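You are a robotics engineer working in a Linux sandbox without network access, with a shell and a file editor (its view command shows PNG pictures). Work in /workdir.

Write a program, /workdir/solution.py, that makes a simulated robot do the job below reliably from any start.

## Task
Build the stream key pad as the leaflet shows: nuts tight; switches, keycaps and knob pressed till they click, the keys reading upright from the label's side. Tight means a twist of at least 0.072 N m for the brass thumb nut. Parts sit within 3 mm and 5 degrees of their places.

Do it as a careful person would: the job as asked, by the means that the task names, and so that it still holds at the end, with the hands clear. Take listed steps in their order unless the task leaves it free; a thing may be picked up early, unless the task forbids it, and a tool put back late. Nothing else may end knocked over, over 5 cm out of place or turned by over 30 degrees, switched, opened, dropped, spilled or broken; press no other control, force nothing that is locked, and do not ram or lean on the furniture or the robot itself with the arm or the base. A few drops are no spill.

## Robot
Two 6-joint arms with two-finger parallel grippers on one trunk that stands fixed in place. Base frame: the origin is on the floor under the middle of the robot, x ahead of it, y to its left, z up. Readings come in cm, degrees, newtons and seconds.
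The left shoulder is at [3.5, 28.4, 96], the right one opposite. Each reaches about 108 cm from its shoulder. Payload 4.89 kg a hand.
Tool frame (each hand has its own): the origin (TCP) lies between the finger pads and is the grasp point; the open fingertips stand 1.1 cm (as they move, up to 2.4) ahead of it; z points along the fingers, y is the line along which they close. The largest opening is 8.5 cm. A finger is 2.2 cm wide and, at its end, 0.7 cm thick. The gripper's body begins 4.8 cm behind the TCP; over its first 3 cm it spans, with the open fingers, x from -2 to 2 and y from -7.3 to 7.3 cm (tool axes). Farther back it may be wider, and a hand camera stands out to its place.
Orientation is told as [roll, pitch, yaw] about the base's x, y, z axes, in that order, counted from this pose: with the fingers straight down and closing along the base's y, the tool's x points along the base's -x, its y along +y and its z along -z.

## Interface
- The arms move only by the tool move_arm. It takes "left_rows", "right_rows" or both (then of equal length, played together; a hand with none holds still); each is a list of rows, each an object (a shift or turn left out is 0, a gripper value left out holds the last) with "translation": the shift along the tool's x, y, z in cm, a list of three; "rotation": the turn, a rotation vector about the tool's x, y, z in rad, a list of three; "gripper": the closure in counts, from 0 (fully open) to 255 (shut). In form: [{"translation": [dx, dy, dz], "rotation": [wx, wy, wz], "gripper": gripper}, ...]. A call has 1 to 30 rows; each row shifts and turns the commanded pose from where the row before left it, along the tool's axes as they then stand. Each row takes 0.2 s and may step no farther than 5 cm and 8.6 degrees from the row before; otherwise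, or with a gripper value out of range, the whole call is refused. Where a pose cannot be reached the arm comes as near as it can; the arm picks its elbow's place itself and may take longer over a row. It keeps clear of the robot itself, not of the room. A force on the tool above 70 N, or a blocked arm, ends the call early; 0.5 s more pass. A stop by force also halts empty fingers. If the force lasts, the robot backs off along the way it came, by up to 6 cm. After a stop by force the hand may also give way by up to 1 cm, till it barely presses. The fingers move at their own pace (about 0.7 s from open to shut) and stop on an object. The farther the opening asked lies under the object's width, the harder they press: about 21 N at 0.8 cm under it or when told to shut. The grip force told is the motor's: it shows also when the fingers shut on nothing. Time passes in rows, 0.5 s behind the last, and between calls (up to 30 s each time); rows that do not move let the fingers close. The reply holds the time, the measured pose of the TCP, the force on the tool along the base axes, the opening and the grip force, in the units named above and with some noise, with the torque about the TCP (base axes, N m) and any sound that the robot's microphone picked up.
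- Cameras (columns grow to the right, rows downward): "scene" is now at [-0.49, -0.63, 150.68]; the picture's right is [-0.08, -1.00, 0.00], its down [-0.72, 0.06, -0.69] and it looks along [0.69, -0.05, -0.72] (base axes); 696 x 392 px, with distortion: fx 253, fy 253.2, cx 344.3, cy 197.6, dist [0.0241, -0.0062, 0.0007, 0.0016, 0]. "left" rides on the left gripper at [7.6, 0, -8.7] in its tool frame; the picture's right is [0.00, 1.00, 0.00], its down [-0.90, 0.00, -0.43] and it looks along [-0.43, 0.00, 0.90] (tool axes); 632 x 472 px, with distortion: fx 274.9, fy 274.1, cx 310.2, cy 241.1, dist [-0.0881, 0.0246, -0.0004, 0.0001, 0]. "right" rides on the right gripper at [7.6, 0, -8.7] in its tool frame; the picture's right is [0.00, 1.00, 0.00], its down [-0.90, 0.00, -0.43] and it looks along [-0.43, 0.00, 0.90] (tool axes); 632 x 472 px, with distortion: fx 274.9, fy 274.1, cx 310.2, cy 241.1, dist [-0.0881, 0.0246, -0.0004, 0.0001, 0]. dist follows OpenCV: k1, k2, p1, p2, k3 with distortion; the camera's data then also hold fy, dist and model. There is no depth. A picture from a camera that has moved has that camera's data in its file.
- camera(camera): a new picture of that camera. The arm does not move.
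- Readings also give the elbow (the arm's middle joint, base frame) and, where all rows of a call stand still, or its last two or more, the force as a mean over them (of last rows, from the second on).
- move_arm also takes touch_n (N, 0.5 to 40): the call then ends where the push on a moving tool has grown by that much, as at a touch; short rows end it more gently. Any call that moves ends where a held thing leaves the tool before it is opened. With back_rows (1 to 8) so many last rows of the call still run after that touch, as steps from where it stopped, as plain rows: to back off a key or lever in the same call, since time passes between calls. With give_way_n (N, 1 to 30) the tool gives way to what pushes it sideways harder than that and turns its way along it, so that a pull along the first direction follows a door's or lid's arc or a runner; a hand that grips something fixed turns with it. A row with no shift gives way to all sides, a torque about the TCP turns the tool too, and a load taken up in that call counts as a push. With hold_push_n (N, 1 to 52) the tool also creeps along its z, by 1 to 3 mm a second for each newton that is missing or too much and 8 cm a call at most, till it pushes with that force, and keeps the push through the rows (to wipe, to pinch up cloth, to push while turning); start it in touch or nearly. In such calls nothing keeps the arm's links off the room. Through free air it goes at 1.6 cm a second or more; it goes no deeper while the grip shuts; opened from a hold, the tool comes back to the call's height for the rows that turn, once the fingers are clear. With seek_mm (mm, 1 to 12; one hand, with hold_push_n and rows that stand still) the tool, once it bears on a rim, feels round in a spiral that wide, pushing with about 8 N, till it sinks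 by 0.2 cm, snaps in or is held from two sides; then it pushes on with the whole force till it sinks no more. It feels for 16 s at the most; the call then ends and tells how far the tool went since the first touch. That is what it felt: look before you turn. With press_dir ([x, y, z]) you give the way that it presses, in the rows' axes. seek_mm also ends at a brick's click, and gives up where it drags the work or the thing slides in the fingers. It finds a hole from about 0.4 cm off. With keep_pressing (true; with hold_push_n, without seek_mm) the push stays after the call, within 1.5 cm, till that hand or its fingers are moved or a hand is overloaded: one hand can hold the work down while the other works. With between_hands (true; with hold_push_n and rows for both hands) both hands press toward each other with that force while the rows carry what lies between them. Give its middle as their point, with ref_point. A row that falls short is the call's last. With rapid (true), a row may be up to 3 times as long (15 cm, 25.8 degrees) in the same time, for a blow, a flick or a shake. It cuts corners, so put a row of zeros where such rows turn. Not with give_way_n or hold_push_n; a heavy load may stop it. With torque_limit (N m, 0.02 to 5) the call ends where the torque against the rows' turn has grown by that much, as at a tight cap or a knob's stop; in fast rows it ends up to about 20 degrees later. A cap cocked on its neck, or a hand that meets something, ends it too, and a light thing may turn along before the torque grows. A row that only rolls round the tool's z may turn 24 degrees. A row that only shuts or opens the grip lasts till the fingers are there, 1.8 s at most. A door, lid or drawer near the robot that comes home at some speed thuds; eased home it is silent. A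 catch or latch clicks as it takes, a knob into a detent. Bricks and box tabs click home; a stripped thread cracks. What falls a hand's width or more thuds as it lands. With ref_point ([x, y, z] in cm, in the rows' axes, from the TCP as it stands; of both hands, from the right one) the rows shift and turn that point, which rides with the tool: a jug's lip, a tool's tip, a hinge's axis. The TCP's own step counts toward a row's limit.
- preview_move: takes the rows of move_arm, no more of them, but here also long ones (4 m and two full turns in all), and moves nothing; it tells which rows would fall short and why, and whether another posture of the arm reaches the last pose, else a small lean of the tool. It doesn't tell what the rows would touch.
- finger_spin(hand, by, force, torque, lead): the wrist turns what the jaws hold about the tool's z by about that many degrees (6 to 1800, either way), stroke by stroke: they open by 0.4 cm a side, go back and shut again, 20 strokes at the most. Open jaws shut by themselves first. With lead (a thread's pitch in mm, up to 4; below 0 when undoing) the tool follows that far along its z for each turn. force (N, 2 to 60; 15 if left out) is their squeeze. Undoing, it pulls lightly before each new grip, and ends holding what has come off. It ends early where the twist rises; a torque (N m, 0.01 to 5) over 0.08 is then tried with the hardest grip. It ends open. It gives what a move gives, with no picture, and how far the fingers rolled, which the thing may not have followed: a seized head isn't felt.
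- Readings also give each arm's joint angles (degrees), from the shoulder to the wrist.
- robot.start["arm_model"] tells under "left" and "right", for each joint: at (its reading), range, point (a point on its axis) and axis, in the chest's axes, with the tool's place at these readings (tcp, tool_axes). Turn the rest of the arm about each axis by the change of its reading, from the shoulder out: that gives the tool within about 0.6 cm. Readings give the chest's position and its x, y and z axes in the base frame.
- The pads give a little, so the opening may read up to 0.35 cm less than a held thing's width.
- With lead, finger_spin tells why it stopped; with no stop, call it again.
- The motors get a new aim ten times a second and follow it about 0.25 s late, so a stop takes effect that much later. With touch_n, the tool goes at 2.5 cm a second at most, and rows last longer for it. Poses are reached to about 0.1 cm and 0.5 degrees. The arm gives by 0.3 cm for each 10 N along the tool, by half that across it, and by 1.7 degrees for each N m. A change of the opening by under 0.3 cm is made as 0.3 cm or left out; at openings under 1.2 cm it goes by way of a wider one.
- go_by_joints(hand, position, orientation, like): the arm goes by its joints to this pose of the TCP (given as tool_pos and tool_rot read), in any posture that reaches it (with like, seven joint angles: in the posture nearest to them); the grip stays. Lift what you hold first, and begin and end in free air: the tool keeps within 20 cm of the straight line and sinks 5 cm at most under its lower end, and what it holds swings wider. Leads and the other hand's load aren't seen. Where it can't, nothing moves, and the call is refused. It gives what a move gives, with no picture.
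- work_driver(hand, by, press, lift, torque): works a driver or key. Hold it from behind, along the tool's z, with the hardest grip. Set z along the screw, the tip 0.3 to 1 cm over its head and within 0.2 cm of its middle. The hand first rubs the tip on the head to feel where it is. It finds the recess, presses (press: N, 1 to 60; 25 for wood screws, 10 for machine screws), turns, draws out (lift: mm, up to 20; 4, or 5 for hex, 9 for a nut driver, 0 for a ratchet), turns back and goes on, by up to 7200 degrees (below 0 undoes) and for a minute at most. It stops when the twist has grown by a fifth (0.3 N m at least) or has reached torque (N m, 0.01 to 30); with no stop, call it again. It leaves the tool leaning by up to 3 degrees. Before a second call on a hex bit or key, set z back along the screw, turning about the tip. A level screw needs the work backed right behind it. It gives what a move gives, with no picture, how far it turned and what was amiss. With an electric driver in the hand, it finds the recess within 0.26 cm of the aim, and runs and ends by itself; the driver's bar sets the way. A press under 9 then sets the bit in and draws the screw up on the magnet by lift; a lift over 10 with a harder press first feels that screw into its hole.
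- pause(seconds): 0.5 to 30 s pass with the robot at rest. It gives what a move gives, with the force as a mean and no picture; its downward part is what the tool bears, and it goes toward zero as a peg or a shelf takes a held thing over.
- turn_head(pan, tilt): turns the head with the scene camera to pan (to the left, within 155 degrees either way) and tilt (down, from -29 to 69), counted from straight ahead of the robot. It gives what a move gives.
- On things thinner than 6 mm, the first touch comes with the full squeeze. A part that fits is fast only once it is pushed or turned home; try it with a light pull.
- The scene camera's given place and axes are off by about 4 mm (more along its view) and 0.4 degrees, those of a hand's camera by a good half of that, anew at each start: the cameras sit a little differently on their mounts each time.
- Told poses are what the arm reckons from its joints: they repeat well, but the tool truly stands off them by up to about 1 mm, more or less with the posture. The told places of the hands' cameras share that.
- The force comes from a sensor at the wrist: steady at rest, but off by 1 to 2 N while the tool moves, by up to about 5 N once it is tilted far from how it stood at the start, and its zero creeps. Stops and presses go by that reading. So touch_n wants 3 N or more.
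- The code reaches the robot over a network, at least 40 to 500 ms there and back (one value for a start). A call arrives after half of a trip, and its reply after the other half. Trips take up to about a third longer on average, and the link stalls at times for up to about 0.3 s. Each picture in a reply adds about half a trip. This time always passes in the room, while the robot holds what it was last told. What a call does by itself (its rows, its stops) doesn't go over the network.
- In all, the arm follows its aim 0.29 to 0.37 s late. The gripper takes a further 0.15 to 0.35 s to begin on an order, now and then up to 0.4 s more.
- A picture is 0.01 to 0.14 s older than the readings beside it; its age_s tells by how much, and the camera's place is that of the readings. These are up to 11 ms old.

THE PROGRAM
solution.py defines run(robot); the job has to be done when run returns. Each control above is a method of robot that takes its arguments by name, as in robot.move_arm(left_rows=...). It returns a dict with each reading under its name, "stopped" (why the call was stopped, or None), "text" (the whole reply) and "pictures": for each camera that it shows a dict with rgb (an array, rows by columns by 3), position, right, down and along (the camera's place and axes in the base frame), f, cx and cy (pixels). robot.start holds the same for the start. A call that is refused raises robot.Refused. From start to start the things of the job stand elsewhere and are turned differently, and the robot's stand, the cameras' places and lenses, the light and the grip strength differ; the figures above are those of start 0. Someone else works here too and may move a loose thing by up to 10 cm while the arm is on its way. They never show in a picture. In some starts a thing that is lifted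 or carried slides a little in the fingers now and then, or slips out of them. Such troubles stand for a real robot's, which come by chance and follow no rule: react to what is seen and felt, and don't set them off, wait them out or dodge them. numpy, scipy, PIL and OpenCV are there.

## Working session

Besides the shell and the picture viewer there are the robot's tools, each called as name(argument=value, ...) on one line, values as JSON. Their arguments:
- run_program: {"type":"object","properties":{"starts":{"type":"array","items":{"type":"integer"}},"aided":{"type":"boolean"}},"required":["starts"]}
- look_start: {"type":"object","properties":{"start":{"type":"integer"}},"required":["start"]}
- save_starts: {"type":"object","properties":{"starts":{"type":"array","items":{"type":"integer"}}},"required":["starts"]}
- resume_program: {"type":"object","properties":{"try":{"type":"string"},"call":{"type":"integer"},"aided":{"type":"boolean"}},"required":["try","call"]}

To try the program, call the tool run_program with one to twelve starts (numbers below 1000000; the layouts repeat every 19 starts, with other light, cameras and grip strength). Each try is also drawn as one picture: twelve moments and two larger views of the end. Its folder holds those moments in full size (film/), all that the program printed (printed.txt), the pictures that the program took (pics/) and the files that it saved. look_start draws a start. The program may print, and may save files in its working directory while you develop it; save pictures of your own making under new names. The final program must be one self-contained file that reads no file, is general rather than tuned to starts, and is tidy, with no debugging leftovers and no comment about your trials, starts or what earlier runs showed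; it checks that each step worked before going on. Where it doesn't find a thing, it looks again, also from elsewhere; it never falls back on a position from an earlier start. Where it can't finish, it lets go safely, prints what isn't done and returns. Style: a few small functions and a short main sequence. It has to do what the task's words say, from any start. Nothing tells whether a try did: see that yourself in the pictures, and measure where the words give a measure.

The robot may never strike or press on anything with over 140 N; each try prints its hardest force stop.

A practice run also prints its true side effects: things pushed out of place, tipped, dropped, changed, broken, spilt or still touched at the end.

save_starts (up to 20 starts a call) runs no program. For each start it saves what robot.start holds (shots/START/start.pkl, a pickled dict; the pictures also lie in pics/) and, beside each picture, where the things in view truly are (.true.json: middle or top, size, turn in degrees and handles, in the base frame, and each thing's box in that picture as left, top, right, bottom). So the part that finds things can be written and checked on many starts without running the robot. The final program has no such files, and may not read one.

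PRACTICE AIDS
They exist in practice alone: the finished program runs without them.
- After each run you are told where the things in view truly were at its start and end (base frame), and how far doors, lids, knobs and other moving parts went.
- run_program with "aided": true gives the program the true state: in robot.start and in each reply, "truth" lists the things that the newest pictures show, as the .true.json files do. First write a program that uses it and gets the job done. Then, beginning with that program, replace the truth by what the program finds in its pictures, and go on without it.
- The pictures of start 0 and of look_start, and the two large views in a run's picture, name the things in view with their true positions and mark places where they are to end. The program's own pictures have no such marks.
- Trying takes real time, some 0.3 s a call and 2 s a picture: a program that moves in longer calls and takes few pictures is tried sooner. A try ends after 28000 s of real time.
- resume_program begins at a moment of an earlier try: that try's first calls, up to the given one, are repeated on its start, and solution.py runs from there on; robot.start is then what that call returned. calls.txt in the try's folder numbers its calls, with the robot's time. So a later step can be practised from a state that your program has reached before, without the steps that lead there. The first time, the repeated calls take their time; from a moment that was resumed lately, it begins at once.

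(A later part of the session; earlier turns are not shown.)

```bash
cd /workdir; cat src/d_find.py src/e_hand.py src/f_look.py
```

```text
# ---------------------------------------------------------------- finding things in pictures

COLOURS = {  # ranges of hue (degrees), saturation and brightness
    'red': ((-12, 16), (0.46, 1), (40, 999)), 'pink': ((-28, -2), (0.2, 0.5), (100, 999)),
    'blue': ((205, 240), (0.36, 1), (50, 999)), 'green': ((100, 170), (0.18, 1), (40, 999)),
    'yellow': ((36, 62), (0.5, 1), (50, 999)), 'brass': ((24, 46), (0.5, 1), (25, 999)),
    'wood': ((24, 46), (0.17, 0.46), (80, 999)), 'grey': ((-60, 300), (0, 0.16), (80, 999)),
    'dark': ((-60, 300), (0, 0.46), (1, 82)),
}
CELL = 0.2
GRID = level_grid(pose((81, -4, 73.1)), 33, 48, CELL)


def hsv(rgb):
    h, s, v = cv2.split(cv2.cvtColor(np.maximum(rgb, 0).astype(np.float32), cv2.COLOR_RGB2HSV))
    return (h + 60) % 360 - 60, s, v


def coloured(rgb, colour):
    return np.all([(low <= c) & (c <= high) for c, (low, high) in zip(hsv(rgb), COLOURS[colour])], 0)


def mosaic(views):
    """The table from above, black where unseen. A cell takes one of its darker colours, which drops the glare."""
    layers = []
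    for view in views:
        pixels, ray = view.project(GRID), view.pose[:3, 3] - GRID
        seen = view.shows(pixels) & (norm(ray[..., :2], axis=2) < 1.4 * ray[..., 2])
        layers.append(np.where(seen[..., None], view.sample(pixels).clip(1), np.nan))
    count = np.isfinite(layers).sum(0)
    return np.where(count > 1, np.take_along_axis(np.sort(layers, 0), count[None] // 3, 0)[0], 0)


def opened(mask, size):
    """A mask without what is thinner than `size` cells."""
    return cv2.morphologyEx(mask.astype(np.uint8), cv2.MORPH_OPEN, np.ones((size, size))) > 0


def footprint(points, margin=0.0):
    """The cells of the grid under some points' convex hull."""
    cells = (np.asarray(points)[:, :2] - GRID[0, 0, :2]) / (CELL, -CELL)
    mask = cv2.fillConvexPoly(np.zeros(GRID.shape[:2], np.uint8), cv2.convexHull(cells.round().astype(np.int32)), 1)
    return cv2.distanceTransform(1 - mask, cv2.DIST_L2, 3) * CELL <= margin


def patches(mask):
    """The connected patches of a mask, largest first, each as its rows and columns."""
    count, labels = cv2.connectedComponents(mask.astype(np.uint8))
    order = np.argsort(-np.bincount(labels.ravel())[1:]) + 1
    return [np.nonzero(labels == k) for k in order[:60]]


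def find_board(picture, views):
    cells = max(patches(opened(coloured(picture, 'wood'), 5)), key=lambda cells: (GRID[cells][:, 0] > 66).sum())
    centre, size, yaw = cv2.minAreaRect(GRID[cells][:, :2].astype(np.float32))
    T, share = fit(SHAPES['kit board'], pose((*centre, BOARD), wrap(yaw, 90) - 90), views, PLANAR)
    if share < 0.25:
        raise Failed('the kit board is not in view')
    return T


def find_bystanders(picture, around):
    """The cells covered by large things, such as the leaflet, in the area around the kit."""
    level = (40 * np.log(picture.mean(2) + 10)).astype(np.uint8)
    busy = (cv2.absdiff(level, cv2.medianBlur(level, 21)) > 3) | ~(coloured(picture, 'grey') | coloured(picture, 'wood'))
    large = np.zeros(busy.shape, np.uint8)
    for cells in patches(cv2.dilate((busy & around).astype(np.uint8), np.ones((3, 3)))):
        large[cells] = len(cells[0]) * CELL ** 2 > 25
    return cv2.morphologyEx(large, cv2.MORPH_CLOSE, cv2.getStructuringElement(cv2.MORPH_ELLIPSE, (31, 31))) > 0


def find_strip(mask):
    """The pose of the strip as large as a layer that best matches a mask, and how well (1 at best)."""
    x, y = np.meshgrid(np.arange(-50, 51) * CELL, np.arange(50, -51, -1) * CELL)
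    best = -1, None
    for yaw in range(0, 180, 3):
        u, v, _ = np.abs(apply(pose(yaw=-yaw), np.stack([x, y, 0 * x], -1))).transpose(2, 0, 1)
        inside, beside = (u < 8.4) & (v < 2.3), (u < 8.4) & (v > 2.9) & (v < 4.1)
        score = cv2.filter2D(mask.astype(np.float32), -1, inside / inside.sum() - 0.6 * beside / beside.sum())
        best = max(best, (score.max(), pose(GRID.reshape(-1, 3)[score.argmax()], yaw)), key=lambda b: b[0])
    return best[1], best[0]


def levelled(kind, T, share, views):
    """Takes a part as lying level where that explains the pictures about as well as a slight tilt."""
    level = fit(SHAPES[kind], pose(T[:3, 3], yaw_of(T)), views, LEVEL, (3, 2, 1.5, 1.5))
    return level if tilt_of(T) < 14 and level[1] > share - 0.1 else (T, share)


def fit_long(kind, T, views):
    """The pose of the base or a layer from a rough one that may be turned end for end, and its share on edges."""
    fits = [fit(SHAPES[kind], fit(SHAPES[kind], T @ pose(yaw=yaw), views, LEVEL, (12, 9, 6))[0], views, FREE)
            for yaw in (0, 180)]
    return levelled(kind, *max(fits, key=lambda f: f[1]), views)


def has_label(T, view):
    """Whether the white label shows on the front of a base at T."""
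    pixels = view.project(level_grid(T @ pose((0, -2.78, 0.82), roll=90), 7.5, 0.2, 0.1))
    if view.shows(pixels).mean() < 0.7:
        raise Failed("the base's side is hidden")
    grey = np.where(view.shows(pixels).all(0), view.sample(pixels).min(2).mean(0), np.nan)
    return np.nanmedian(grey[40:111]) - np.nanmedian(np.r_[grey[:25], grey[-25:]]) > 22


class Patch:
    """A view's colours around a small part: label 1 for the part's own colour and 2 for black."""

    def __init__(self, part, view, at):
        self.view, self.kind = view, part.kind
        reach = int(2.4 * view.focal[0] / norm(view.pose[:3, 3] - at))
        self.corner = view.project(at).round() - reach
        pixels = self.corner + np.dstack(np.meshgrid(*2 * [np.arange(2 * reach + 1)]))
        rgb, self.shown = view.sample(pixels), view.shows(pixels)
        dark, own = coloured(rgb, 'dark') & self.shown, coloured(rgb, part.colour) & self.shown
        self.body = self.middle_patch(own | dark if part.kind == 'switch' else own)
        if part.kind == 'knob':
            self.labels, self.sure = np.where(dark, 2, 1), np.zeros_like(own)
        else:
            self.sure = self.body & own if part.kind == 'switch' else self.body
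            self.labels = np.where(self.sure, 1, 2 * dark)

    @staticmethod
    def middle_patch(mask):
        """The filled outline of the patch in the middle of a mask."""
        mask = cv2.morphologyEx(mask.astype(np.uint8), cv2.MORPH_CLOSE, np.ones((3, 3)))
        mask = cv2.morphologyEx(mask, cv2.MORPH_OPEN, cv2.getStructuringElement(cv2.MORPH_ELLIPSE, (5, 5)))
        found, filled = [np.c_[p[::-1]] for p in patches(mask)], np.zeros_like(mask)
        if found:
            nearest = max(found, key=lambda p: np.exp(-25 * norm(p / len(mask) - 0.5, axis=1) ** 2).sum())
            cv2.fillConvexPoly(filled, cv2.convexHull(nearest.astype(np.int32)), 1)
        return filled > 0

    def ray(self):
        middle = self.corner + np.mean(np.nonzero(self.body), 1)[::-1]
        return self.view.pose[:3, 3], self.view.pose[:3, :3] @ self.view.rays(middle)[0]

    def overlap(self, T):
        shape, drawn, eye = SHAPES[self.kind], np.zeros(self.labels.shape, np.uint8), (inv(T) @ self.view.pose)[2, 3]
        pieces = zip(shape.solids + list(shape.rims), (2, 1) if self.kind == 'knob' else (1, 1, 2 - (self.kind == 'nut'), 2))
        for piece, label in sorted(pieces, key=lambda p: -abs(p[0][:, 2].mean() - eye)):
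            pixels = (self.view.project(apply(T, piece)) - self.corner) * 8
            cv2.fillConvexPoly(drawn, cv2.convexHull(pixels.astype(np.int32)), label, shift=3)
        return np.count_nonzero(drawn & self.labels) / (np.count_nonzero((drawn | self.sure) * self.shown) + 1)


def orientations(kind):
    """Ways that a small part may be turned, about 15 degrees apart."""
    k = np.arange(160)
    ups = zip(np.degrees(np.arccos(1 - k / 79.5)), 137.5 * k)
    spins = range(0, 90, 15) if SYMMETRY[kind] else [0]
    return [pose(yaw=way, pitch=tilt) @ pose(yaw=spin) for tilt, way in ups for spin in spins]


def read_legend(colour, T, views):
    """For a keycap turned by 0, 90, 180 and 270 degrees from T: how well its word reads upright (1 at best)."""
    word = np.zeros((61, 133), np.float32)
    cv2.polylines(word, [np.reshape(s, (-1, 2)) * (1, -1) + (66, 30) for s in LEGENDS[colour]], False, 1, 7)
    word = cv2.GaussianBlur(word, (0, 0), 4)[::3, ::3] * (-1 if colour == 'yellow' else 1)
    scores = []
    for view in views:
        eye = (inv(T) @ view.pose)[:3, 3]
        if eye[2] > 0.5 * norm(eye):
            top = view.sample(view.project(level_grid(T @ pose((0, 0, 0.95)), 0.81, 0.81, 0.03)))[..., 1]
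            scores.append([cv2.matchTemplate(np.rot90(top, -k)[11:-11].copy(), word, cv2.TM_CCOEFF_NORMED).max() for k in range(4)])
    return np.mean(scores, 0) if scores else np.full(4, 0.5)


def nudged(T, score):
    """A pose shifted step by step for as long as its score grows."""
    for step in (0.3, 0.2, 0.1):
        for axis in np.eye(3):
            T = max((pose(axis * d) @ T for d in (0, step, -step)), key=score)
    return T


def triangulate(part, at, views):
    """The middle of a small part near a place, with the patches that show it."""
    for _ in range(2):
        marks = [m for m in (Patch(part, view, at) for view in views) if m.body.any()]
        if len(marks) < 2:
            return at, []
        across = [(np.eye(3) - np.outer(d, d), eye) for eye, d in (m.ray() for m in marks)]
        centre = np.linalg.solve(sum(a for a, _ in across), sum(a @ eye for a, eye in across))
        if norm(centre - at) > 4.5:
            return at, []
        at = centre
    return at, marks


def fit_small(part, at, views):
    """The pose of a small part near a place, however it lies, and how well it matches (1 at best)."""
    centre, marks = triangulate(part, at, views)
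    if not marks:
        return pose(at), 0.0
    middle, guesses = 0.47 * corners(part.kind)[:, 2].max(), []

    def overlap(T):
        return np.mean([m.overlap(T) for m in marks])

    def score(T, share):
        legend = read_legend(part.colour, T, views).max() if part.kind == 'keycap' else 0.5
        return (share + overlap(T)) / 2 + 0.2 * (legend - 0.5)

    for _ in range(2):
        ranked = sorted((pose(centre) @ R @ pose((0, 0, -middle)) for R in orientations(part.kind)), key=overlap, reverse=True)
        chosen = ranked[:5] + [next(T for T in ranked if low <= tilt_of(T) < low + 30) for low in range(0, 180, 30)]
        guesses += [nudged(T, overlap) for T in chosen + [next(T for T in ranked if tilt_of(T) < 1)]]
        centre = apply(max(guesses, key=overlap), (0, 0, middle))
    turn = 0.2 if SYMMETRY[part.kind] else 1e-5
    fits = [fit(SHAPES[part.kind], T, views, FREE[:5] + (turn,), (4, 4, 3, 3, 2, 1.5)) for T in guesses]
    T, share = levelled(part.kind, *max(fits, key=lambda f: score(*f)), views)
    if part.kind == 'keycap':
        T = T @ pose(yaw=90 * read_legend(part.colour, T, views).argmax())
    return T, score(T, share)


def identify(part, at, views):
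    """The pose of a small part, if it is this one that lies near a place and not one of the others."""
    T, score = fit_small(part, at, views)
    rivals = (other for other in [NUTS[0], KNOB] + SWITCHES + KEYCAPS if other[:2] != part[:2])
    if score > 0.82 or score > 0.5 and all(fit_small(other, at, views)[1] < score for other in rivals):
        return T


# ---------------------------------------------------------------- moving a hand

def downward(at, yaw=0.0, lean=0.0):
    """A tool pose with the camera looking towards `yaw`; a positive lean swings the fingers that way."""
    return pose(at, yaw, -lean) @ DOWN


def raised(T, height):
    return pose((0, 0, height)) @ T


def backed(T, distance):
    return T @ pose((0, 0, -distance))


def swing_and_yaw(T):
    """Splits a tool's orientation into the lean of its fingers (a rotation vector) and a turn about the vertical."""
    axis = np.cross([0, 0, -1], T[:3, 2])
    swing = axis * np.arctan2(norm(axis), -T[2, 2]) / (norm(axis) + 1e-12)
    return swing, yaw_of(twist(np.r_[0, 0, 0, -swing]) @ T @ DOWN)


class Hand:
    """One arm. Its poses are told in the frame in which its own calibrated camera sees the table."""

    def __init__(self, robot, side):
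        self.robot, self.side, self.reply = robot, side, robot.start
        self.inward = 1 if side == 'right' else -1
        self.shoulder = np.array([6.0, -42.0 * self.inward, 96.0])
        self.mount_error, self.gain, self.offset = np.eye(4), np.ones(3), np.zeros(3)
        self.lag = np.eye(4)  # from the measured pose to the commanded one
        self.hold = None

    def reading(self, name):
        return self.reply[f'{self.side}_{name}']

    @property
    def pose(self):
        roll, pitch, yaw = self.reading('tool_rot')
        return pose(self.offset + self.reading('tool_pos'), yaw, pitch, roll) @ DOWN

    @property
    def opening(self):
        return self.reading('gripper_width')

    def posture(self, T):
        """For a tool pose: the arm's heading, its spare reach, the last joint's angle and the wrist's height."""
        wrist = T[:3, 3] - 24.2 * T[:3, 2] - self.shoulder
        heading = np.arctan2(wrist[1], wrist[0]) - self.inward * np.arcsin(min(1, 13.4 / norm(wrist[:2])))
        ahead = np.array([np.cos(heading), np.sin(heading), 0])
        link = np.cross(T[:3, 2], [-ahead[1], ahead[0], 0])
        link /= norm(link)
        end = wrist - 10 * link
        roll = np.degrees(np.arctan2(link @ T[:3, 1], -link @ T[:3, 0]))
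        return np.degrees(heading), 81.7 - np.hypot(end @ ahead, end[2]), roll, min(end[2], wrist[2]) + self.shoulder[2]

    def reaches(self, T, spare=0.7):
        _, slack, roll, height = self.posture(T)
        return slack > spare and abs(roll) < 166 and height > 80.5

    def path(self, start, end, step):
        """Poses from start to end; the hand turns the way round that its last joint allows."""
        ends = []
        for T in (start, end):
            swing, yaw = swing_and_yaw(T)
            heading = self.posture(T)[0]
            ends.append(np.r_[T[:3, 3], swing, heading + wrap(yaw - heading)])
        d = ends[1] - ends[0]
        count = int(max(norm(d[:3]) / step, np.hypot(np.degrees(norm(d[3:6])), d[6]) / 7.6)) + 1
        return [twist(a) @ downward((0, 0, 0), a[6]) for a in np.linspace(*ends, count + 1)[1:]]

    def call(self, name, **arguments):
        self.reply, self.lag = getattr(self.robot, name)(**arguments), np.eye(4)
        return self.reply

    def rows(self, rows, **options):
        return self.call('move_arm', **{f'{self.side}_rows': rows}, **options)

    def play(self, target, step, opening, options):
        poses = [self.pose @ self.lag]
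        poses += self.path(poses[0], target, step)
        steps = [untwist(inv(a) @ b) for a, b in zip(poses, poses[1:])]
        rows = [{'translation': d[:3].tolist(), 'rotation': d[3:].tolist()} for d in steps] + [{}]
        if opening is not None and not self.hold:
            rows[0]['gripper'] = counts(opening)
        for chunk in np.array_split(rows, (len(rows) + 29) // 30):
            if self.rows(list(chunk), **options)['stopped']:
                return self.reply['stopped']

    def move(self, target, step=4.8, opening=None, **options):
        """Goes to a pose, in rows of `step` cm. Returns True if a touch ended the move."""
        for _ in range(3):
            stop = self.play(target, step, opening, options)
            miss = untwist(inv(self.pose) @ target)
            if stop and 'held thing' not in stop:
                if 'touch_n' in options:
                    return True
                raise Failed(f'the {self.side} arm stopped: {stop}')
            if not stop and norm(miss[:3]) < 0.35 and norm(miss[3:]) < 0.04:
                self.lag = twist(0.6 * miss)
                return False
        raise Failed(f'the {self.side} arm fell short')

    def rise(self, height=HOVER):
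        if self.pose[2, 3] < height - 0.5:
            self.move(raised(self.pose, height - self.pose[2, 3]), step=2)

    def set_opening(self, opening):
        lag = self.lag
        self.rows([{'gripper': counts(opening)}])
        self.lag = lag

    def look(self):
        picture = self.robot.camera(camera=self.side)['pictures'][self.side]
        view = View(picture, self.opening, self.mount_error, self.gain)
        self.offset = view.tool[:3, 3] - self.reading('tool_pos')
        return view


def counts(opening):
    return int(np.clip(round(255 * (1 - opening / 8.5)), 0, 255))


# ---------------------------------------------------------------- where to look from

def park(hand):
    hand.rise(86)
    hand.move(downward((48, -42 * hand.inward, 96)))


def calibrate(hand):
    """Finds how the hand's camera sits on its mount by viewing the kit board from many sides."""
    middle, views = np.array([73.0, -5.0 * hand.inward, BOARD]), []
    for yaw, lean, height in ((-120, 0, 8), (-80, 20, 13), (-40, -15, 7), (0, 25, 14), (0, -10, 11), (40, 15, 7),
                              (80, -15, 13), (120, 10, 8)):
        hand.move(backed(downward(middle, hand.inward * (20 - yaw), lean), height), opening=8.5)
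        views.append(hand.look())
    hand.mount_error, hand.gain = solve_mount(views, middle), white_balance(views, middle)


def overviews(hand):
    views = []
    for x, y, lean in ((64, 10, 0), (84, 4, 15), (86, 18, 15), (84, 34, 15), (64, 32, 0)):
        hand.move(downward((x, -y * hand.inward, 96), 0, lean), opening=8.5)
        views.append(hand.look())
    return views


def viewpoint(hand, at, height, yaw):
    """A tool pose that points at a place from `height` above it, leaning outwards no more than it must."""
    heading = hand.posture(downward(at))[0]
    for lean in range(0, 50, 5):
        T = pose(at, heading, -lean) @ downward((0, 0, 0), yaw - heading)
        T = backed(T, height / np.cos(np.radians(lean)))
        if hand.reaches(T):
            return T
    raise Failed(f'the {hand.side} hand cannot look at {np.round(at)}')


def close_views(hand, at, height, opening):
    heading, views = hand.posture(downward(at))[0], []
    turns = (-70, 0, 70) if hand.posture(hand.pose)[2] > 0 else (70, 0, -70)
    for turn in turns:
        hand.move(viewpoint(hand, at, height, heading + turn), opening=opening)
        views.append(hand.look())
    return views
```

```bash
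cd /workdir; cat src/g_bench.py src/h_plan.py
```

```text
# ---------------------------------------------------------------- what lies where

def solid_part(kind, T):
    """An obstacle: a function that tells how far points stay from the boxes around a part's solids."""
    into, boxes = inv(T), [((s.min(0) + s.max(0)) / 2, np.ptp(s, axis=0) / 2) for s in SHAPES[kind].solids]
    return lambda points: np.min([(np.abs(apply(into, points) - middle) - half).max(-1) for middle, half in boxes], 0)


def solid_cells(mask, top):
    """An obstacle that stands on some cells of the grid and reaches up to `top`."""
    outside, inside = (cv2.distanceTransform(m.astype(np.uint8), cv2.DIST_L2, 3) * CELL for m in (~mask, mask))

    def distance(points):
        cells = ((points[..., 1::-1] - GRID[0, 0, 1::-1]) / (-CELL, CELL)).round().astype(int).clip(0, np.array(mask.shape) - 1)
        return np.maximum((outside - inside)[cells[..., 0], cells[..., 1]], points[..., 2] - top)
    return distance


def clearance(points, obstacles):
    return np.min([distance(points) for distance in obstacles], 0)


class Bench:
    """What is known of the table: a picture from above, the kit board, the loose long parts and the pad."""

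    def __init__(self, robot):
        self.hands = [Hand(robot, 'left'), Hand(robot, 'right')]
        self.picture = self.board = self.bystanders = self.pad = self.working = None
        self.mounted, self.loose, self.set_aside = [], {}, []
        self.ready = False  # whether the pad is known to stand where the hands can work on it

    def take(self, hand):
        """Gives the table to one hand."""
        if self.working not in (hand, None):
            park(self.working)
        self.working = hand
        return hand

    def top(self):
        return [part for part in [BASE] + self.mounted if is_long(part)][-1]

    def seat(self, part, turn=0):
        return self.pad @ pose(part.seat, turn)

    def assembly(self):
        return {part: self.seat(part) for part in [BASE] + self.mounted}

    def survey(self):
        """Looks the whole table over."""
        hands = sorted(self.hands, key=lambda hand: hand is not self.working)
        views = [view for hand in hands for view in overviews(self.take(hand))]
        self.picture, self.set_aside = mosaic(views), []
        self.board = find_board(self.picture, views)
        self.loose = {part: self.find_long(part, BOARD + 0.8, views) for part in LAYERS if part not in self.mounted}
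        if not self.shows_pad(views):
            top, self.ready = self.top(), False
            self.pad = self.find_long(top, BOARD + top.seat[2], views) @ inv(pose(top.seat))
        kit = self.covered(1.5) | footprint(apply(self.board, corners('kit board')), 2.0)
        self.bystanders = find_bystanders(self.picture, self.table(-15) & ~kit) & ~kit

    def shows_pad(self, views):
        if self.pad is None:
            return False
        seen, share = fit(Shape(SHAPES['base'].solids[:1]), self.pad, views, PLANAR)
        return share > 0.3 and norm(seen - self.pad) < 0.5

    def find_long(self, part, height, views):
        weight = np.where(footprint(apply(self.board, corners('kit board'))), 1, 0.6)
        T, score = find_strip(coloured(self.picture, part.colour) * weight)
        if score < 0.45:
            raise Failed(f'the {part.kind} is not in view')
        return fit_long(part.kind, raised(T, height - T[2, 3]), views)[0]

    def table(self, front):
        """The cells in view that lie behind a line along the kit board."""
        return self.picture.any(2) & (apply(inv(self.board), GRID)[..., 1] > front)

    def covered(self, margin):
        placed = {**self.assembly(), **self.loose}
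        return np.any([footprint(apply(T, corners(part.kind)), margin) for part, T in placed.items()], 0)

    def erase(self, part, T):
        """Forgets a part that has been taken up."""
        self.picture[footprint(apply(T, corners(part.kind)), 1.5)] = WOOD
        self.loose.pop(part, None)

    def clutter(self):
        """The cells on which small things lie."""
        rim = ~footprint(apply(self.board, rectangle(57, 23, 0)))
        plain = coloured(self.picture, 'wood') | coloured(self.picture, 'grey') & rim
        rails = np.any([footprint(apply(self.board, rail), 0.5) for rail in SHAPES['rails'].solids], 0)
        return opened(self.table(-20.5) & ~(plain | rails | self.covered(1.3) | self.bystanders), 4)

    def obstacles(self, part=None, T=None):
        """All that stands on the table and the board, but for one part at T."""
        clutter, placed = self.clutter(), {**({} if part == BASE else self.assembly()), **self.loose}
        if T is not None:
            clutter &= ~footprint(apply(T, corners(part.kind)), 1.3)
        return [solid_part('rails', self.board), solid_cells(self.bystanders, TABLE + 6), solid_cells(clutter, BOARD + 1.7)] + [
            solid_part(other.kind, at) for other, at in placed.items() if other != part]

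    def ground(self):
        return [solid_part('kit board', self.board), lambda points: points[..., 2] - TABLE]

    def places(self, part):
        """Where a small part may lie, the likeliest place first."""
        own, dark, ranked = coloured(self.picture, part.colour), coloured(self.picture, 'dark'), []
        on_pad = opened(own & ~dark & footprint(apply(self.pad, corners('base')), 1.3), 4)
        for cells in patches(self.clutter()) + patches(on_pad):
            at, area = GRID[cells].mean(0), len(cells[0]) * CELL ** 2
            share = min(own[cells].mean(), 0.5) + 0.2 * (part.kind == 'switch') * dark[cells].mean()
            doubt = 0.02 * (area + self.ground()[0](at)) + 0.3 * on_pad[cells].mean() + 0.2 * (area < 1.2)
            if share > 0.08 and area < 14:
                ranked.append((doubt - share + 0.002 * (part.kind == 'nut') * self.picture[cells][:, 0].mean(), *at))
        return self.set_aside + [np.array(entry[1:]) for entry in sorted(ranked)[:5]]


# ---------------------------------------------------------------- choosing grasps and places

Grasp = namedtuple('Grasp', 'cost tool opening turn')  # turn: the part's yaw on its goal; None if it has to be set down first
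Hold = namedtuple('Hold', 'part grip turn origin')  # grip: the part's pose in the tool frame


def strain(hand, tool):
    """How awkward a pose is for an arm."""
    _, slack, roll, _ = hand.posture(tool)
    return (roll / 120) ** 2 + max(0, 2 - slack) if hand.reaches(tool) else np.inf


def closed_on(kind, middle, less):
    """The tool pose of a grip whose fingers point at `middle`, `less` short of the usual depth."""
    return middle @ pose((0, 0, GRIPS[kind].depth - less - fingertip(GRIPS[kind].width)))


def direct_grasps(hand, part, T, goal):
    """Grasps from which a part goes straight to its goal, with the fingers closing across the pad."""
    period = SYMMETRY[part.kind] or 20
    ways = product((0, 1.5, -1.5, 3, -3), (0, 10, -10, 20, -20), (0, 0.15, 0.28)) if is_long(part) else [(0, 0, 0)]
    for (shift, lean, less), side in product(ways, range(0, 360, min(period, 180))):
        grip = closed_on(part.kind, downward((shift, 0, GRIPS[part.kind].middle), side, lean), less)
        for turn in range(0, 360, period):
            if part.kind == 'nut' or (turn + side) % 180 == 0:
                end = goal @ pose(yaw=turn) @ grip
                cost = abs(shift) * (1 + (part == BASE)) + abs(lean) / 8 + 15 * less + max(strain(hand, raised(end, h)) for h in (0, 4))
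                yield cost, T @ grip, turn


def loose_grasps(part, T):
    """Grasps from which a small part is set down upright, or as nearly so as can be."""
    middle = apply(T, (0, 0, GRIPS[part.kind].middle))
    for side in range(0, 360, SYMMETRY[part.kind] and 90 or 20):
        across = (T @ pose(yaw=side))[:3, 1]
        slant, yaw = np.degrees(np.arcsin(abs(across[2]))), np.degrees(np.arctan2(-across[0], across[1]))
        for lean, less in product(range(-45, 31, 15), (-0.3, 0, 0.25, 0.5) if slant < 46 else ()):
            tool = closed_on(part.kind, downward(middle, yaw, lean), less)
            crooked = np.degrees(np.arccos(np.clip(-tool[:3, 2] @ T[:3, 2], -1, 1)))
            left = tilt_of(upright_lean(inv(tool) @ T) @ inv(tool) @ T)
            yield 10 + (slant + left) / 4 + (crooked + abs(lean)) / 30 + 4 * abs(less + 0.1), tool, None


def upright_lean(grip):
    """The tool's orientation, at yaw 0, that holds a part most nearly upright."""
    return min((downward((0, 0, 0), 0, lean) for lean in range(-50, 31, 5)), key=lambda R: tilt_of(R @ grip))


def choose_grasp(bench, hand, part, T, goal):
    """The cheapest grasp that the arm reaches and that keeps the fingers off everything else."""
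    width, obstacles = GRIPS[part.kind].width, bench.obstacles(part, T) + bench.ground()
    options = [*direct_grasps(hand, part, T, goal), *(() if is_long(part) else loose_grasps(part, T))]
    options = [(cost + max(strain(hand, tool), strain(hand, backed(tool, 5))), tool, turn) for cost, tool, turn in options]
    hands = {gap: np.r_[hand_points(width + 2 * gap), hand_points(width)[::3]] for gap in (0.7, 0.4, 0.2)}
    best = Grasp(200, None, None, None)
    for cost, tool, turn in sorted(options, key=lambda option: option[0]):
        for gap, points in hands.items():
            if cost + 3 * (0.7 - gap) < best.cost:
                overlap = max(0, -clearance(apply(tool, points), obstacles).min() - 0.02)
                best = min(best, Grasp(cost + 3 * (0.7 - gap) + 150 * overlap, tool, width + 2 * gap, turn), key=lambda g: g.cost)
    if best.tool is None:
        raise Failed(f'there is no way to grasp the {title(part)}')
    return best


def spare_reach(hand, points):
    return min(hand.posture(downward(at))[1] for at in np.reshape(points, (-1, 3)))


def hand_for(bench, at, goal):
    """The hand that reaches a place best; one that also reaches the goal comes first."""
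    def merit(hand):
        spare = spare_reach(hand, [*at[:2], HOVER])
        return spare + 100 * (min(spare, spare_reach(hand, [*goal[:2, 3], HOVER])) > 1.5)
    return bench.take(max(bench.hands, key=merit))


def free_spots(bench, obstacles, half_x, half_y, yaws):
    """Poses on the kit board at which a rectangle stays clear of the edges and of all things, each with its room."""
    area = level_grid(pose((0, 0, 0.3)), half_x, half_y, 0.5).reshape(-1, 3)
    for at, yaw in product(level_grid(bench.board, 27, 12, 1.5).reshape(-1, 3), yaws):
        room = room_at(bench, obstacles, apply(pose(at, yaw), area))
        if room > 0:
            yield pose(at, yaw), room


def room_at(bench, obstacles, points):
    edge = ((30, 15) - np.abs(apply(inv(bench.board), points)[:, :2])).min()
    return min(edge, clearance(points, obstacles).min()) if edge > 0 else edge


def pad_cost(bench, obstacles, T):
    """How badly a pose of the pad suits the work: too far for a hand, too crowded or too near the board's edge."""
    left, right = (spare_reach(hand, apply(T, [(x, 0, HOVER - BOARD) for x in STUDS])) for hand in bench.hands)
    body, sides = (level_grid(T @ pose((0, 0, z)), x, y, 0.7).reshape(-1, 3) for x, y, z in ((8.4, 2.8, 0.3), (4.9, 4.2, 0.9)))
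    crowding = max(0, 0.8 - room_at(bench, obstacles, body)) + max(0, -clearance(sides, obstacles).min())
    return 20 * crowding + 100 * (left < 2) + 15 * (right < 2) + 50 * (tilt_of(T) > 2)


def better_pad_pose(bench):
    """Where the pad should be moved to, or None if it may stay."""
    obstacles = bench.obstacles(BASE)
    cost = pad_cost(bench, obstacles, bench.pad)
    if cost < 12:
        return None
    spots = [T for T, room in free_spots(bench, obstacles, 9, 3.5, range(0, 180, 15))]
    costs = [pad_cost(bench, obstacles, T) + 0.1 * norm(T[:3, 3] - bench.pad[:3, 3]) + abs(wrap(yaw_of(T) - yaw_of(bench.pad), 180)) / 60
             + sum(0.5 * max(0, 7 - spare_reach(hand, apply(T, [(x, 0, 7) for x in STUDS]))) for hand in bench.hands)
             + 2 * max(0, 2.5 - room_at(bench, obstacles, apply(T, corners('base')))) for T in spots]
    return spots[np.argmin(costs)] if spots and min(costs) < cost else None


def aside_pose(bench, hand):
    """A tool pose that stands the held part on a free spot from which it can be taken to its seat."""
    part, grip = hand.hold[:2]
    seat, lean, options = bench.seat(part)[:3, 3] + (0, 0, 4), upright_lean(grip), []
    for spot, room in free_spots(bench, bench.obstacles(), 1, 1, [0]):
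        at = spot[:3, 3] + (0, 0, 4)
        onward = max(spare_reach(other, [at, seat]) for other in bench.hands)
        options.append((3 * max(0, 4 - room) + 10 * max(0, 4 - onward) + max(0, 4 - spare_reach(hand, at)) + 0.05 * norm(at - seat), spot))
    for _, spot in sorted(options, key=lambda option: option[0]):
        tools = [pose(yaw=yaw) @ lean for yaw in range(0, 360, 15)]
        tools = [pose(spot[:3, 3] - [*(R @ grip)[:2, 3], apply(R @ grip, corners(part.kind))[:, 2].min()]) @ R for R in tools]
        tool = min(tools, key=lambda tool: strain(hand, tool) + strain(hand, raised(tool, 5)))
        if hand.reaches(tool) and hand.reaches(raised(tool, 5)):
            return tool
    raise Failed(f'there is no room to set the {title(part)} down')
```

```bash
cd /workdir; cat src/i_job.py; cat tools/trace.py tools/mk.sh
```

```text
# ---------------------------------------------------------------- finding, taking and setting down

def locate(bench, part):
    """Finds a loose part from close by. Returns the hand that saw it and its pose."""
    for at in [bench.loose[part][:3, 3]] if is_long(part) else bench.places(part):
        hand = hand_for(bench, at, bench.seat(part))
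        if is_long(part):
            T, share = fit_long(part.kind, bench.loose[part], close_views(hand, at, 9, 6.5))
            if share > 0.45:
                return hand, T
        else:
            T = identify(part, at, close_views(hand, at, 7.3, 3.6))
            fixed = [bench.seat(other)[:3, 3] for other in bench.mounted if other.kind == part.kind]
            if T is not None and all(norm(T[:3, 3] - seat) > 1 for seat in fixed):
                return hand, T
    raise Failed(f'the {title(part)} is not where it was seen')


def pick_up(bench, hand, part, T, goal):
    grasp, grip = choose_grasp(bench, hand, part, T, goal), GRIPS[part.kind]
    log('grasp', title(part), hand.side, sh(T), 'cost', grasp.cost, 'open', grasp.opening, 'turn', grasp.turn, untwist(inv(T) @ grasp.tool @ DOWN) * K)
    hand.move(backed(grasp.tool, min(8, (HOVER - grasp.tool[2, 3]) / -grasp.tool[2, 2])), opening=grasp.opening)
    hand.move(backed(grasp.tool, 2), step=2)
    if hand.move(grasp.tool, step=0.4, touch_n=4) and norm(hand.pose[:3, 3] - grasp.tool[:3, 3]) > 0.3:
        raise Failed(f'something is in the way of the {title(part)}')
    hand.set_opening(grip.width - grip.squeeze)
    hand.rows([{}])
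    if abs(hand.opening - grip.width) > 0.45 and part.kind != 'foam':
        raise Failed(f'the fingers missed the {title(part)}')
    held = inv(hand.pose) @ T
    held[1, 3] -= apply(held, (0, 0, grip.middle))[1]
    hand.hold = Hold(part, held, grasp.turn, T)
    if part != BASE:
        bench.erase(part, T)
    hand.rise()


def let_go(hand):
    """Opens the fingers a little and draws them back."""
    hand.hold = None
    hand.set_opening(min(8.5, hand.opening + 1.3))
    hand.move(backed(hand.pose, 2.5), step=1.5)
    hand.rise()


def set_down(hand, tool):
    hand.move(raised(tool, HOVER - tool[2, 3]))
    hand.move(raised(tool, 2), step=2)
    hand.move(raised(tool, -0.4), step=0.35, touch_n=3)
    let_go(hand)


def set_aside(bench, hand):
    """Puts what a hand holds out of the way: a layer back where it lay, a small part on a free spot."""
    part, grip, _, origin = hand.hold
    hand.rise()
    tool = origin @ inv(grip) if is_long(part) else aside_pose(bench, hand)
    set_down(hand, tool)
    bench.set_aside = [apply(tool @ grip, (0, 0, 0.5))]


def fetch(bench, part):
    """Returns a hand that holds a part so that it can go to its seat, after as many regrips as that takes."""
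    for _ in range(6):
        hand, T = locate(bench, part)
        bench.set_aside = []
        pick_up(bench, hand, part, T, bench.seat(part))
        if hand.hold.turn is not None:
            return hand
        set_aside(bench, hand)
    raise Failed(f'the {title(part)} will not stand upright')


# ---------------------------------------------------------------- the pad

def measure_pad(bench):
    """Finds the pad from close by, and its front by the label."""
    top = bench.top()
    T = bench.seat(top)
    hand = hand_for(bench, T[:3, 3], T)
    T, share = fit_long(top.kind, T, covering(close_views(hand, T[:3, 3], 9, 6.5), bench))
    if share < 0.4:
        raise Failed('the pad is not where it was seen')
    T = max((T @ inv(pose(top.seat)) @ pose(yaw=yaw) for yaw in (0, 180)), key=lambda T: T[:3, 1] @ (T[:3, 3] - hand.shoulder))
    hand.move(viewpoint(hand, apply(T, (0, -7, 0)), 9, yaw_of(T) + 90), opening=8.5)
    bench.pad = T if has_label(T, hand.look()) else T @ pose(yaw=180)
    log('pad', sh(bench.pad), share)
    return hand


def set_up_pad(bench):
    """Makes sure that the pad stands level, free and within reach."""
    for _ in range(4):
        hand, goal = measure_pad(bench), better_pad_pose(bench)
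        if goal is None:
            bench.ready = True
            return
        log('move pad to', sh(goal))
        pick_up(bench, hand, BASE, bench.pad, goal)
        bench.pad = goal @ pose(yaw=hand.hold.turn)
        bench.picture[footprint(apply(hand.hold.origin, corners('base')), 1.5)] = WOOD
        set_down(hand, bench.pad @ inv(hand.hold.grip))
    raise Failed('the pad cannot be brought within reach')


def covering(views, bench):
    """Marks in the views what the small parts on the pad cover."""
    for view, part in product(views, bench.mounted):
        if not is_long(part):
            view.hide(SHAPES[part.kind].solids, bench.seat(part))
    return views


def side_views(hand, tool, pad):
    """Views from either side of a tool pose above the pad."""
    views = []
    for side in (5, -5):
        beside = pose(side * pad[:3, 1]) @ tool
        hand.move(raised(beside if hand.reaches(beside) else tool, HOVER - tool[2, 3]))
        views.append(hand.look())
        if hand.hold:
            views[-1].hide(SHAPES[hand.hold.part.kind].solids, views[-1].tool @ hand.hold.grip)
    return views


def track_pad(bench, views):
    """Measures the pad anew in the frame of the hand that took the views."""
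    top = bench.top()
    T, share = fit(SHAPES[top.kind], bench.seat(top), covering(views, bench), LEVEL)
    log('track', untwist(inv(bench.seat(top)) @ T) * K, share)
    if share < 0.35:
        bench.ready = False
        raise Failed('the pad has moved')
    bench.pad = T @ inv(pose(top.seat))


def offset(part, T, wanted):
    """How far a part's pose is from a wanted one: the distance and the angle."""
    d = untwist(inv(wanted) @ T)
    return norm(d[:3]), np.degrees(norm(d[3:] if SYMMETRY[part.kind] else d[3:5]))


def check_grip(hand):
    """Measures how the part sits in the fingers."""
    part, grip = hand.hold[:2]
    view, turn = hand.look(), 0.1 if SYMMETRY[part.kind] else 1e-5
    slack = (0.5, 0.5, 0.001, 0.05, 0.05, turn) if not is_long(part) else FREE
    T, share = fit(SHAPES[part.kind], view.tool @ grip, [view], slack)
    shift, angle = offset(part, T, view.tool @ grip)
    log('held', untwist(inv(view.tool @ grip) @ T) * K, share, hand.opening)
    if share < 0.4 or not is_long(part) and (shift > 0.15 or angle > 5):
        raise Failed(f'the {title(part)} has slipped in the fingers')
    if part.kind == 'keycap' and read_legend(part.colour, T, [view]).argmax():
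        raise Failed(f'the {title(part)} is held the wrong way round')
    if is_long(part) and (shift > 0.4 or angle > 3 or part.kind != 'foam'):
        hand.hold = hand.hold._replace(grip=inv(view.tool) @ T)
    else:
        hand.hold = hand.hold._replace(grip=grip @ pose((*(inv(view.tool @ grip) @ T)[:2, 3] * (part.kind != 'foam'), 0)))


def lower_onto_seat(bench, hand):
    """Brings the held part over its seat and down till it touches. Returns the tool pose that would seat it."""
    def goal():
        return bench.seat(hand.hold.part, hand.hold.turn) @ inv(hand.hold.grip)

    track_pad(bench, side_views(hand, goal(), bench.pad))
    hand.move(raised(goal(), HOVER - goal()[2, 3]))
    check_grip(hand)
    hand.move(raised(goal(), 2.1), step=1)
    hand.move(raised(goal(), -0.25), step=0.25, touch_n=3)
    log('down', untwist(inv(goal()) @ hand.pose) * K)
    return goal()


def height_over(hand, tool):
    return hand.pose[2, 3] - tool[2, 3]


def push(hand, force, **options):
    """Presses along the fingers. Returns True if something clicked."""
    text = hand.rows([{}] * 5, hold_push_n=force, **options)['text']
    return 'snap' in text or 'click' in text


def press_home(hand, goal):
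    """Presses the held part in and lets go; if it has not clicked by then, the shut fingertips press on its top."""
    part, grip = hand.hold[:2]
    clicked = push(hand, 6)
    log('pushed', height_over(hand, goal))
    if height_over(hand, goal) > 0.27:
        clicked = push(hand, 10, seek_mm=3)
        log('sought', untwist(inv(goal) @ hand.pose) * K)
    if height_over(hand, goal) > 0.27:
        raise Failed(f'the {title(part)} does not go in')
    clicked = clicked or any(push(hand, force) for force in (15, 24))
    log('clicked', clicked, height_over(hand, goal))
    hand.rows([{}])
    let_go(hand)
    if not clicked:
        top = raised(goal, corners(part.kind)[:, 2].max() - GRIPS[part.kind].middle + GRIPS[part.kind].depth)
        hand.move(raised(top, 1.5), opening=0)
        hand.move(raised(top, -0.3), step=0.25, touch_n=3)
        push(hand, 35)
        hand.rise()


def spin(hand, angle, torque):
    """Screws a nut on by some angle. Returns True once it resists with the torque."""
    reply = hand.call('finger_spin', hand=hand.side, by=angle, lead=0.7, torque=torque)
    if 'nothing' in reply['text']:
        raise Failed('the nut is not between the fingers')
    return 'rose to the torque' in reply['text']


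def screw_tight(hand):
    hand.hold = None
    if not any(spin(hand, 1800, 0.085) for _ in range(5)):
        raise Failed('the nut does not get tight')
    spin(hand, 60, 0.11)
    hand.rise()


def inspect(bench, hand, part, turn):
    """Checks that a part sits on its seat."""
    views = side_views(hand, hand.pose, bench.pad)
    seat = bench.seat(part, turn)
    T, share = fit(SHAPES[part.kind], seat, covering(views, bench), FREE[:5] + (0.2 if SYMMETRY[part.kind] else 1e-5,))
    shift, angle = offset(part, T, seat)
    log('sits', title(part), untwist(inv(seat) @ T) * K, share)
    if share < 0.35 or shift > 0.3 or angle > 6:
        raise Failed(f'the {title(part)} does not sit right')


def mount(bench, part):
    hand = fetch(bench, part)
    turn, goal = hand.hold.turn, lower_onto_seat(bench, hand)
    if is_long(part):
        if height_over(hand, goal) > 0.6:
            raise Failed(f'the {title(part)} does not go over the studs')
        let_go(hand)
    elif part.kind == 'nut':
        screw_tight(hand)
    else:
        press_home(hand, goal)
    inspect(bench, hand, part, turn)
    bench.mounted.append(part)


def retighten(bench, part):
    """Tries a nut again, as the other one's pull on the foam may have eased it."""
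    hand = hand_for(bench, bench.seat(part)[:3, 3], bench.seat(part))
    grip = closed_on('nut', downward((0, 0, GRIPS['nut'].middle)), 0.1)
    turn = min(range(0, 360, 20), key=lambda turn: strain(hand, bench.seat(part, turn) @ grip))
    track_pad(bench, side_views(hand, bench.seat(part, turn) @ grip, bench.pad))
    tool = bench.seat(part, turn) @ grip
    hand.move(raised(tool, 2.5), opening=3.0)
    if hand.move(tool, step=0.4, touch_n=4) and height_over(hand, tool) > 0.3:
        raise Failed('something is in the way of the nut')
    screw_tight(hand)


def persist(bench, step, *arguments):
    """Does a step. After a mishap the hands are freed and the table is looked over before it is tried again."""
    for attempt in range(7):
        try:
            if attempt:
                free_hands(bench)
                bench.survey()
            if not bench.ready:
                set_up_pad(bench)
            return step(bench, *arguments)
        except Failed as trouble:
            print(f'{trouble}; trying again'); log('TROUBLE', trouble)
    raise Failed('giving up')


def free_hands(bench):
    for hand in bench.hands:
        if hand.hold:
            set_aside(bench, hand)
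        elif hand.pose[2, 3] < HOVER - 1:
            let_go(hand)


def run(robot):
    bench = Bench(robot)
    try:
        for hand in bench.hands:
            park(hand)
        for hand in bench.hands[::-1]:
            calibrate(bench.take(hand))
        bench.survey()
        for part in LAYERS + NUTS:
            persist(bench, mount, part)
        persist(bench, retighten, NUTS[0])
        for part in SWITCHES + KEYCAPS + [KNOB]:
            persist(bench, mount, part)
        print('done')
    except Failed as trouble:
        print('not done', trouble)
    park(bench.working)


# ---- development tracing (not part of the final program)
import pickle as _pk, time as _tm
_LOG, _SHOTS = [], []
K = np.array([1, 1, 1, 57.3, 57.3, 57.3])
def log(*a):
    _LOG.append(' '.join(f'{x:.2f}' if isinstance(x, (float, np.floating)) else str(np.round(x, 2).tolist()) if isinstance(x, np.ndarray) else str(x) for x in a))
def sh(T):
    return f'{np.round(T[:3,3],2).tolist()} y{yaw_of(T):.1f} t{tilt_of(T):.1f}'
_N = [0]
class _Robot:
    def __init__(s, r): s._r = r; s.start = r.start; s.Refused = r.Refused
    def __getattr__(s, n):
        def f(**k):
            r = getattr(s._r, n)(**k); _N[0] += 1
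            if n == 'camera':
                _LOG.append(f'  #{_N[0]} shot {len(_SHOTS)}')
                return r
            h = k.get('hand') or ('left' if 'left_rows' in k else 'right')
            known = ('clock', 'left_', 'right_', 'chest', 'head pan', 'left joints', 'right joints')
            extra = ' / '.join(l for l in r['text'].split('\n') if not l.startswith(known)).replace('the force on the tool changed by as much as was asked; the commanded pose now lies on the row\'s line, as far along as the tool got', 'touch')
            o = {a: b for a, b in k.items() if not a.endswith('rows') and a != 'hand'}
            if 'clock' in r:
                _LOG.append(f"  #{_N[0]} {r['clock']} {h[0]} {'' if n == 'move_arm' else n}{o or ''} {r[h+'_tool_pos']} {r[h+'_tool_rot']} F{r[h+'_contact_force']} Tz{r[h+'_wrist_torque'][2]} w{r[h+'_gripper_width']} {r[h+'_finger_force']} {extra}".replace(', ', ','))
            return r
        return f
_look = Hand.look
def _traced_look(self):
    pic = {}
    cam = self.robot.camera
    def grab(**k):
        r = cam(**k); pic.update(r['pictures'][self.side]); pic['truth'] = r.get('truth'); return r
    self.robot.__dict__['camera'] = grab
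    try: v = _look(self)
    finally: del self.robot.__dict__['camera']
    v.index = len(_SHOTS)
    _SHOTS.append(dict(pic={k: x for k, x in pic.items() if k != 'rgb'}, call=_N[0], side=self.side, opening=self.opening, err=self.mount_error.copy(), gain=self.gain.copy(), fits=[],
                       png=cv2.imencode('.jpg', pic['rgb'], [cv2.IMWRITE_JPEG_QUALITY, 97, cv2.IMWRITE_JPEG_SAMPLING_FACTOR, cv2.IMWRITE_JPEG_SAMPLING_FACTOR_444])[1].tobytes()))
    return v
Hand.look = _traced_look
_fit = fit
def fit(shape, T, views, *a, **k):
    T1, q = _fit(shape, T, views, *a, **k)
    name = [n for n, s in SHAPES.items() if s is shape]
    for v in views:
        if hasattr(v, 'index'): f = _SHOTS[v.index]['fits']; f.append((name[0] if name else tuple(shape), T1, q)); del f[:-2]
    return T1, q
_fit_small = fit_small
def fit_small(part, at, views):
    T, q = _fit_small(part, at, views)
    log('  small', title(part), sh(T), q)
    if q > 0.6:
        for v in views: _SHOTS[v.index]['fits'] = [(part.kind, T, q)]
    return T, q
_run = run
def run(robot):
    t = _tm.time()
    try: _run(_Robot(robot))
    except Exception:
        import traceback; _LOG.append(traceback.format_exc()); print(traceback.format_exc()[-600:])
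    finally:
        _LOG.append(f'real {_tm.time() - t:.0f}')
        open('log.txt', 'w').write('\n'.join(_LOG) + '\n'); _pk.dump(_SHOTS, open('shots.pkl', 'wb'))
#!/bin/bash
# solution.py with tracing; an optional experiment file replaces run()
cd /workdir
cat src/[a-y]_*.py $1 tools/trace.py > solution.py
python3 -c "import solution"
```

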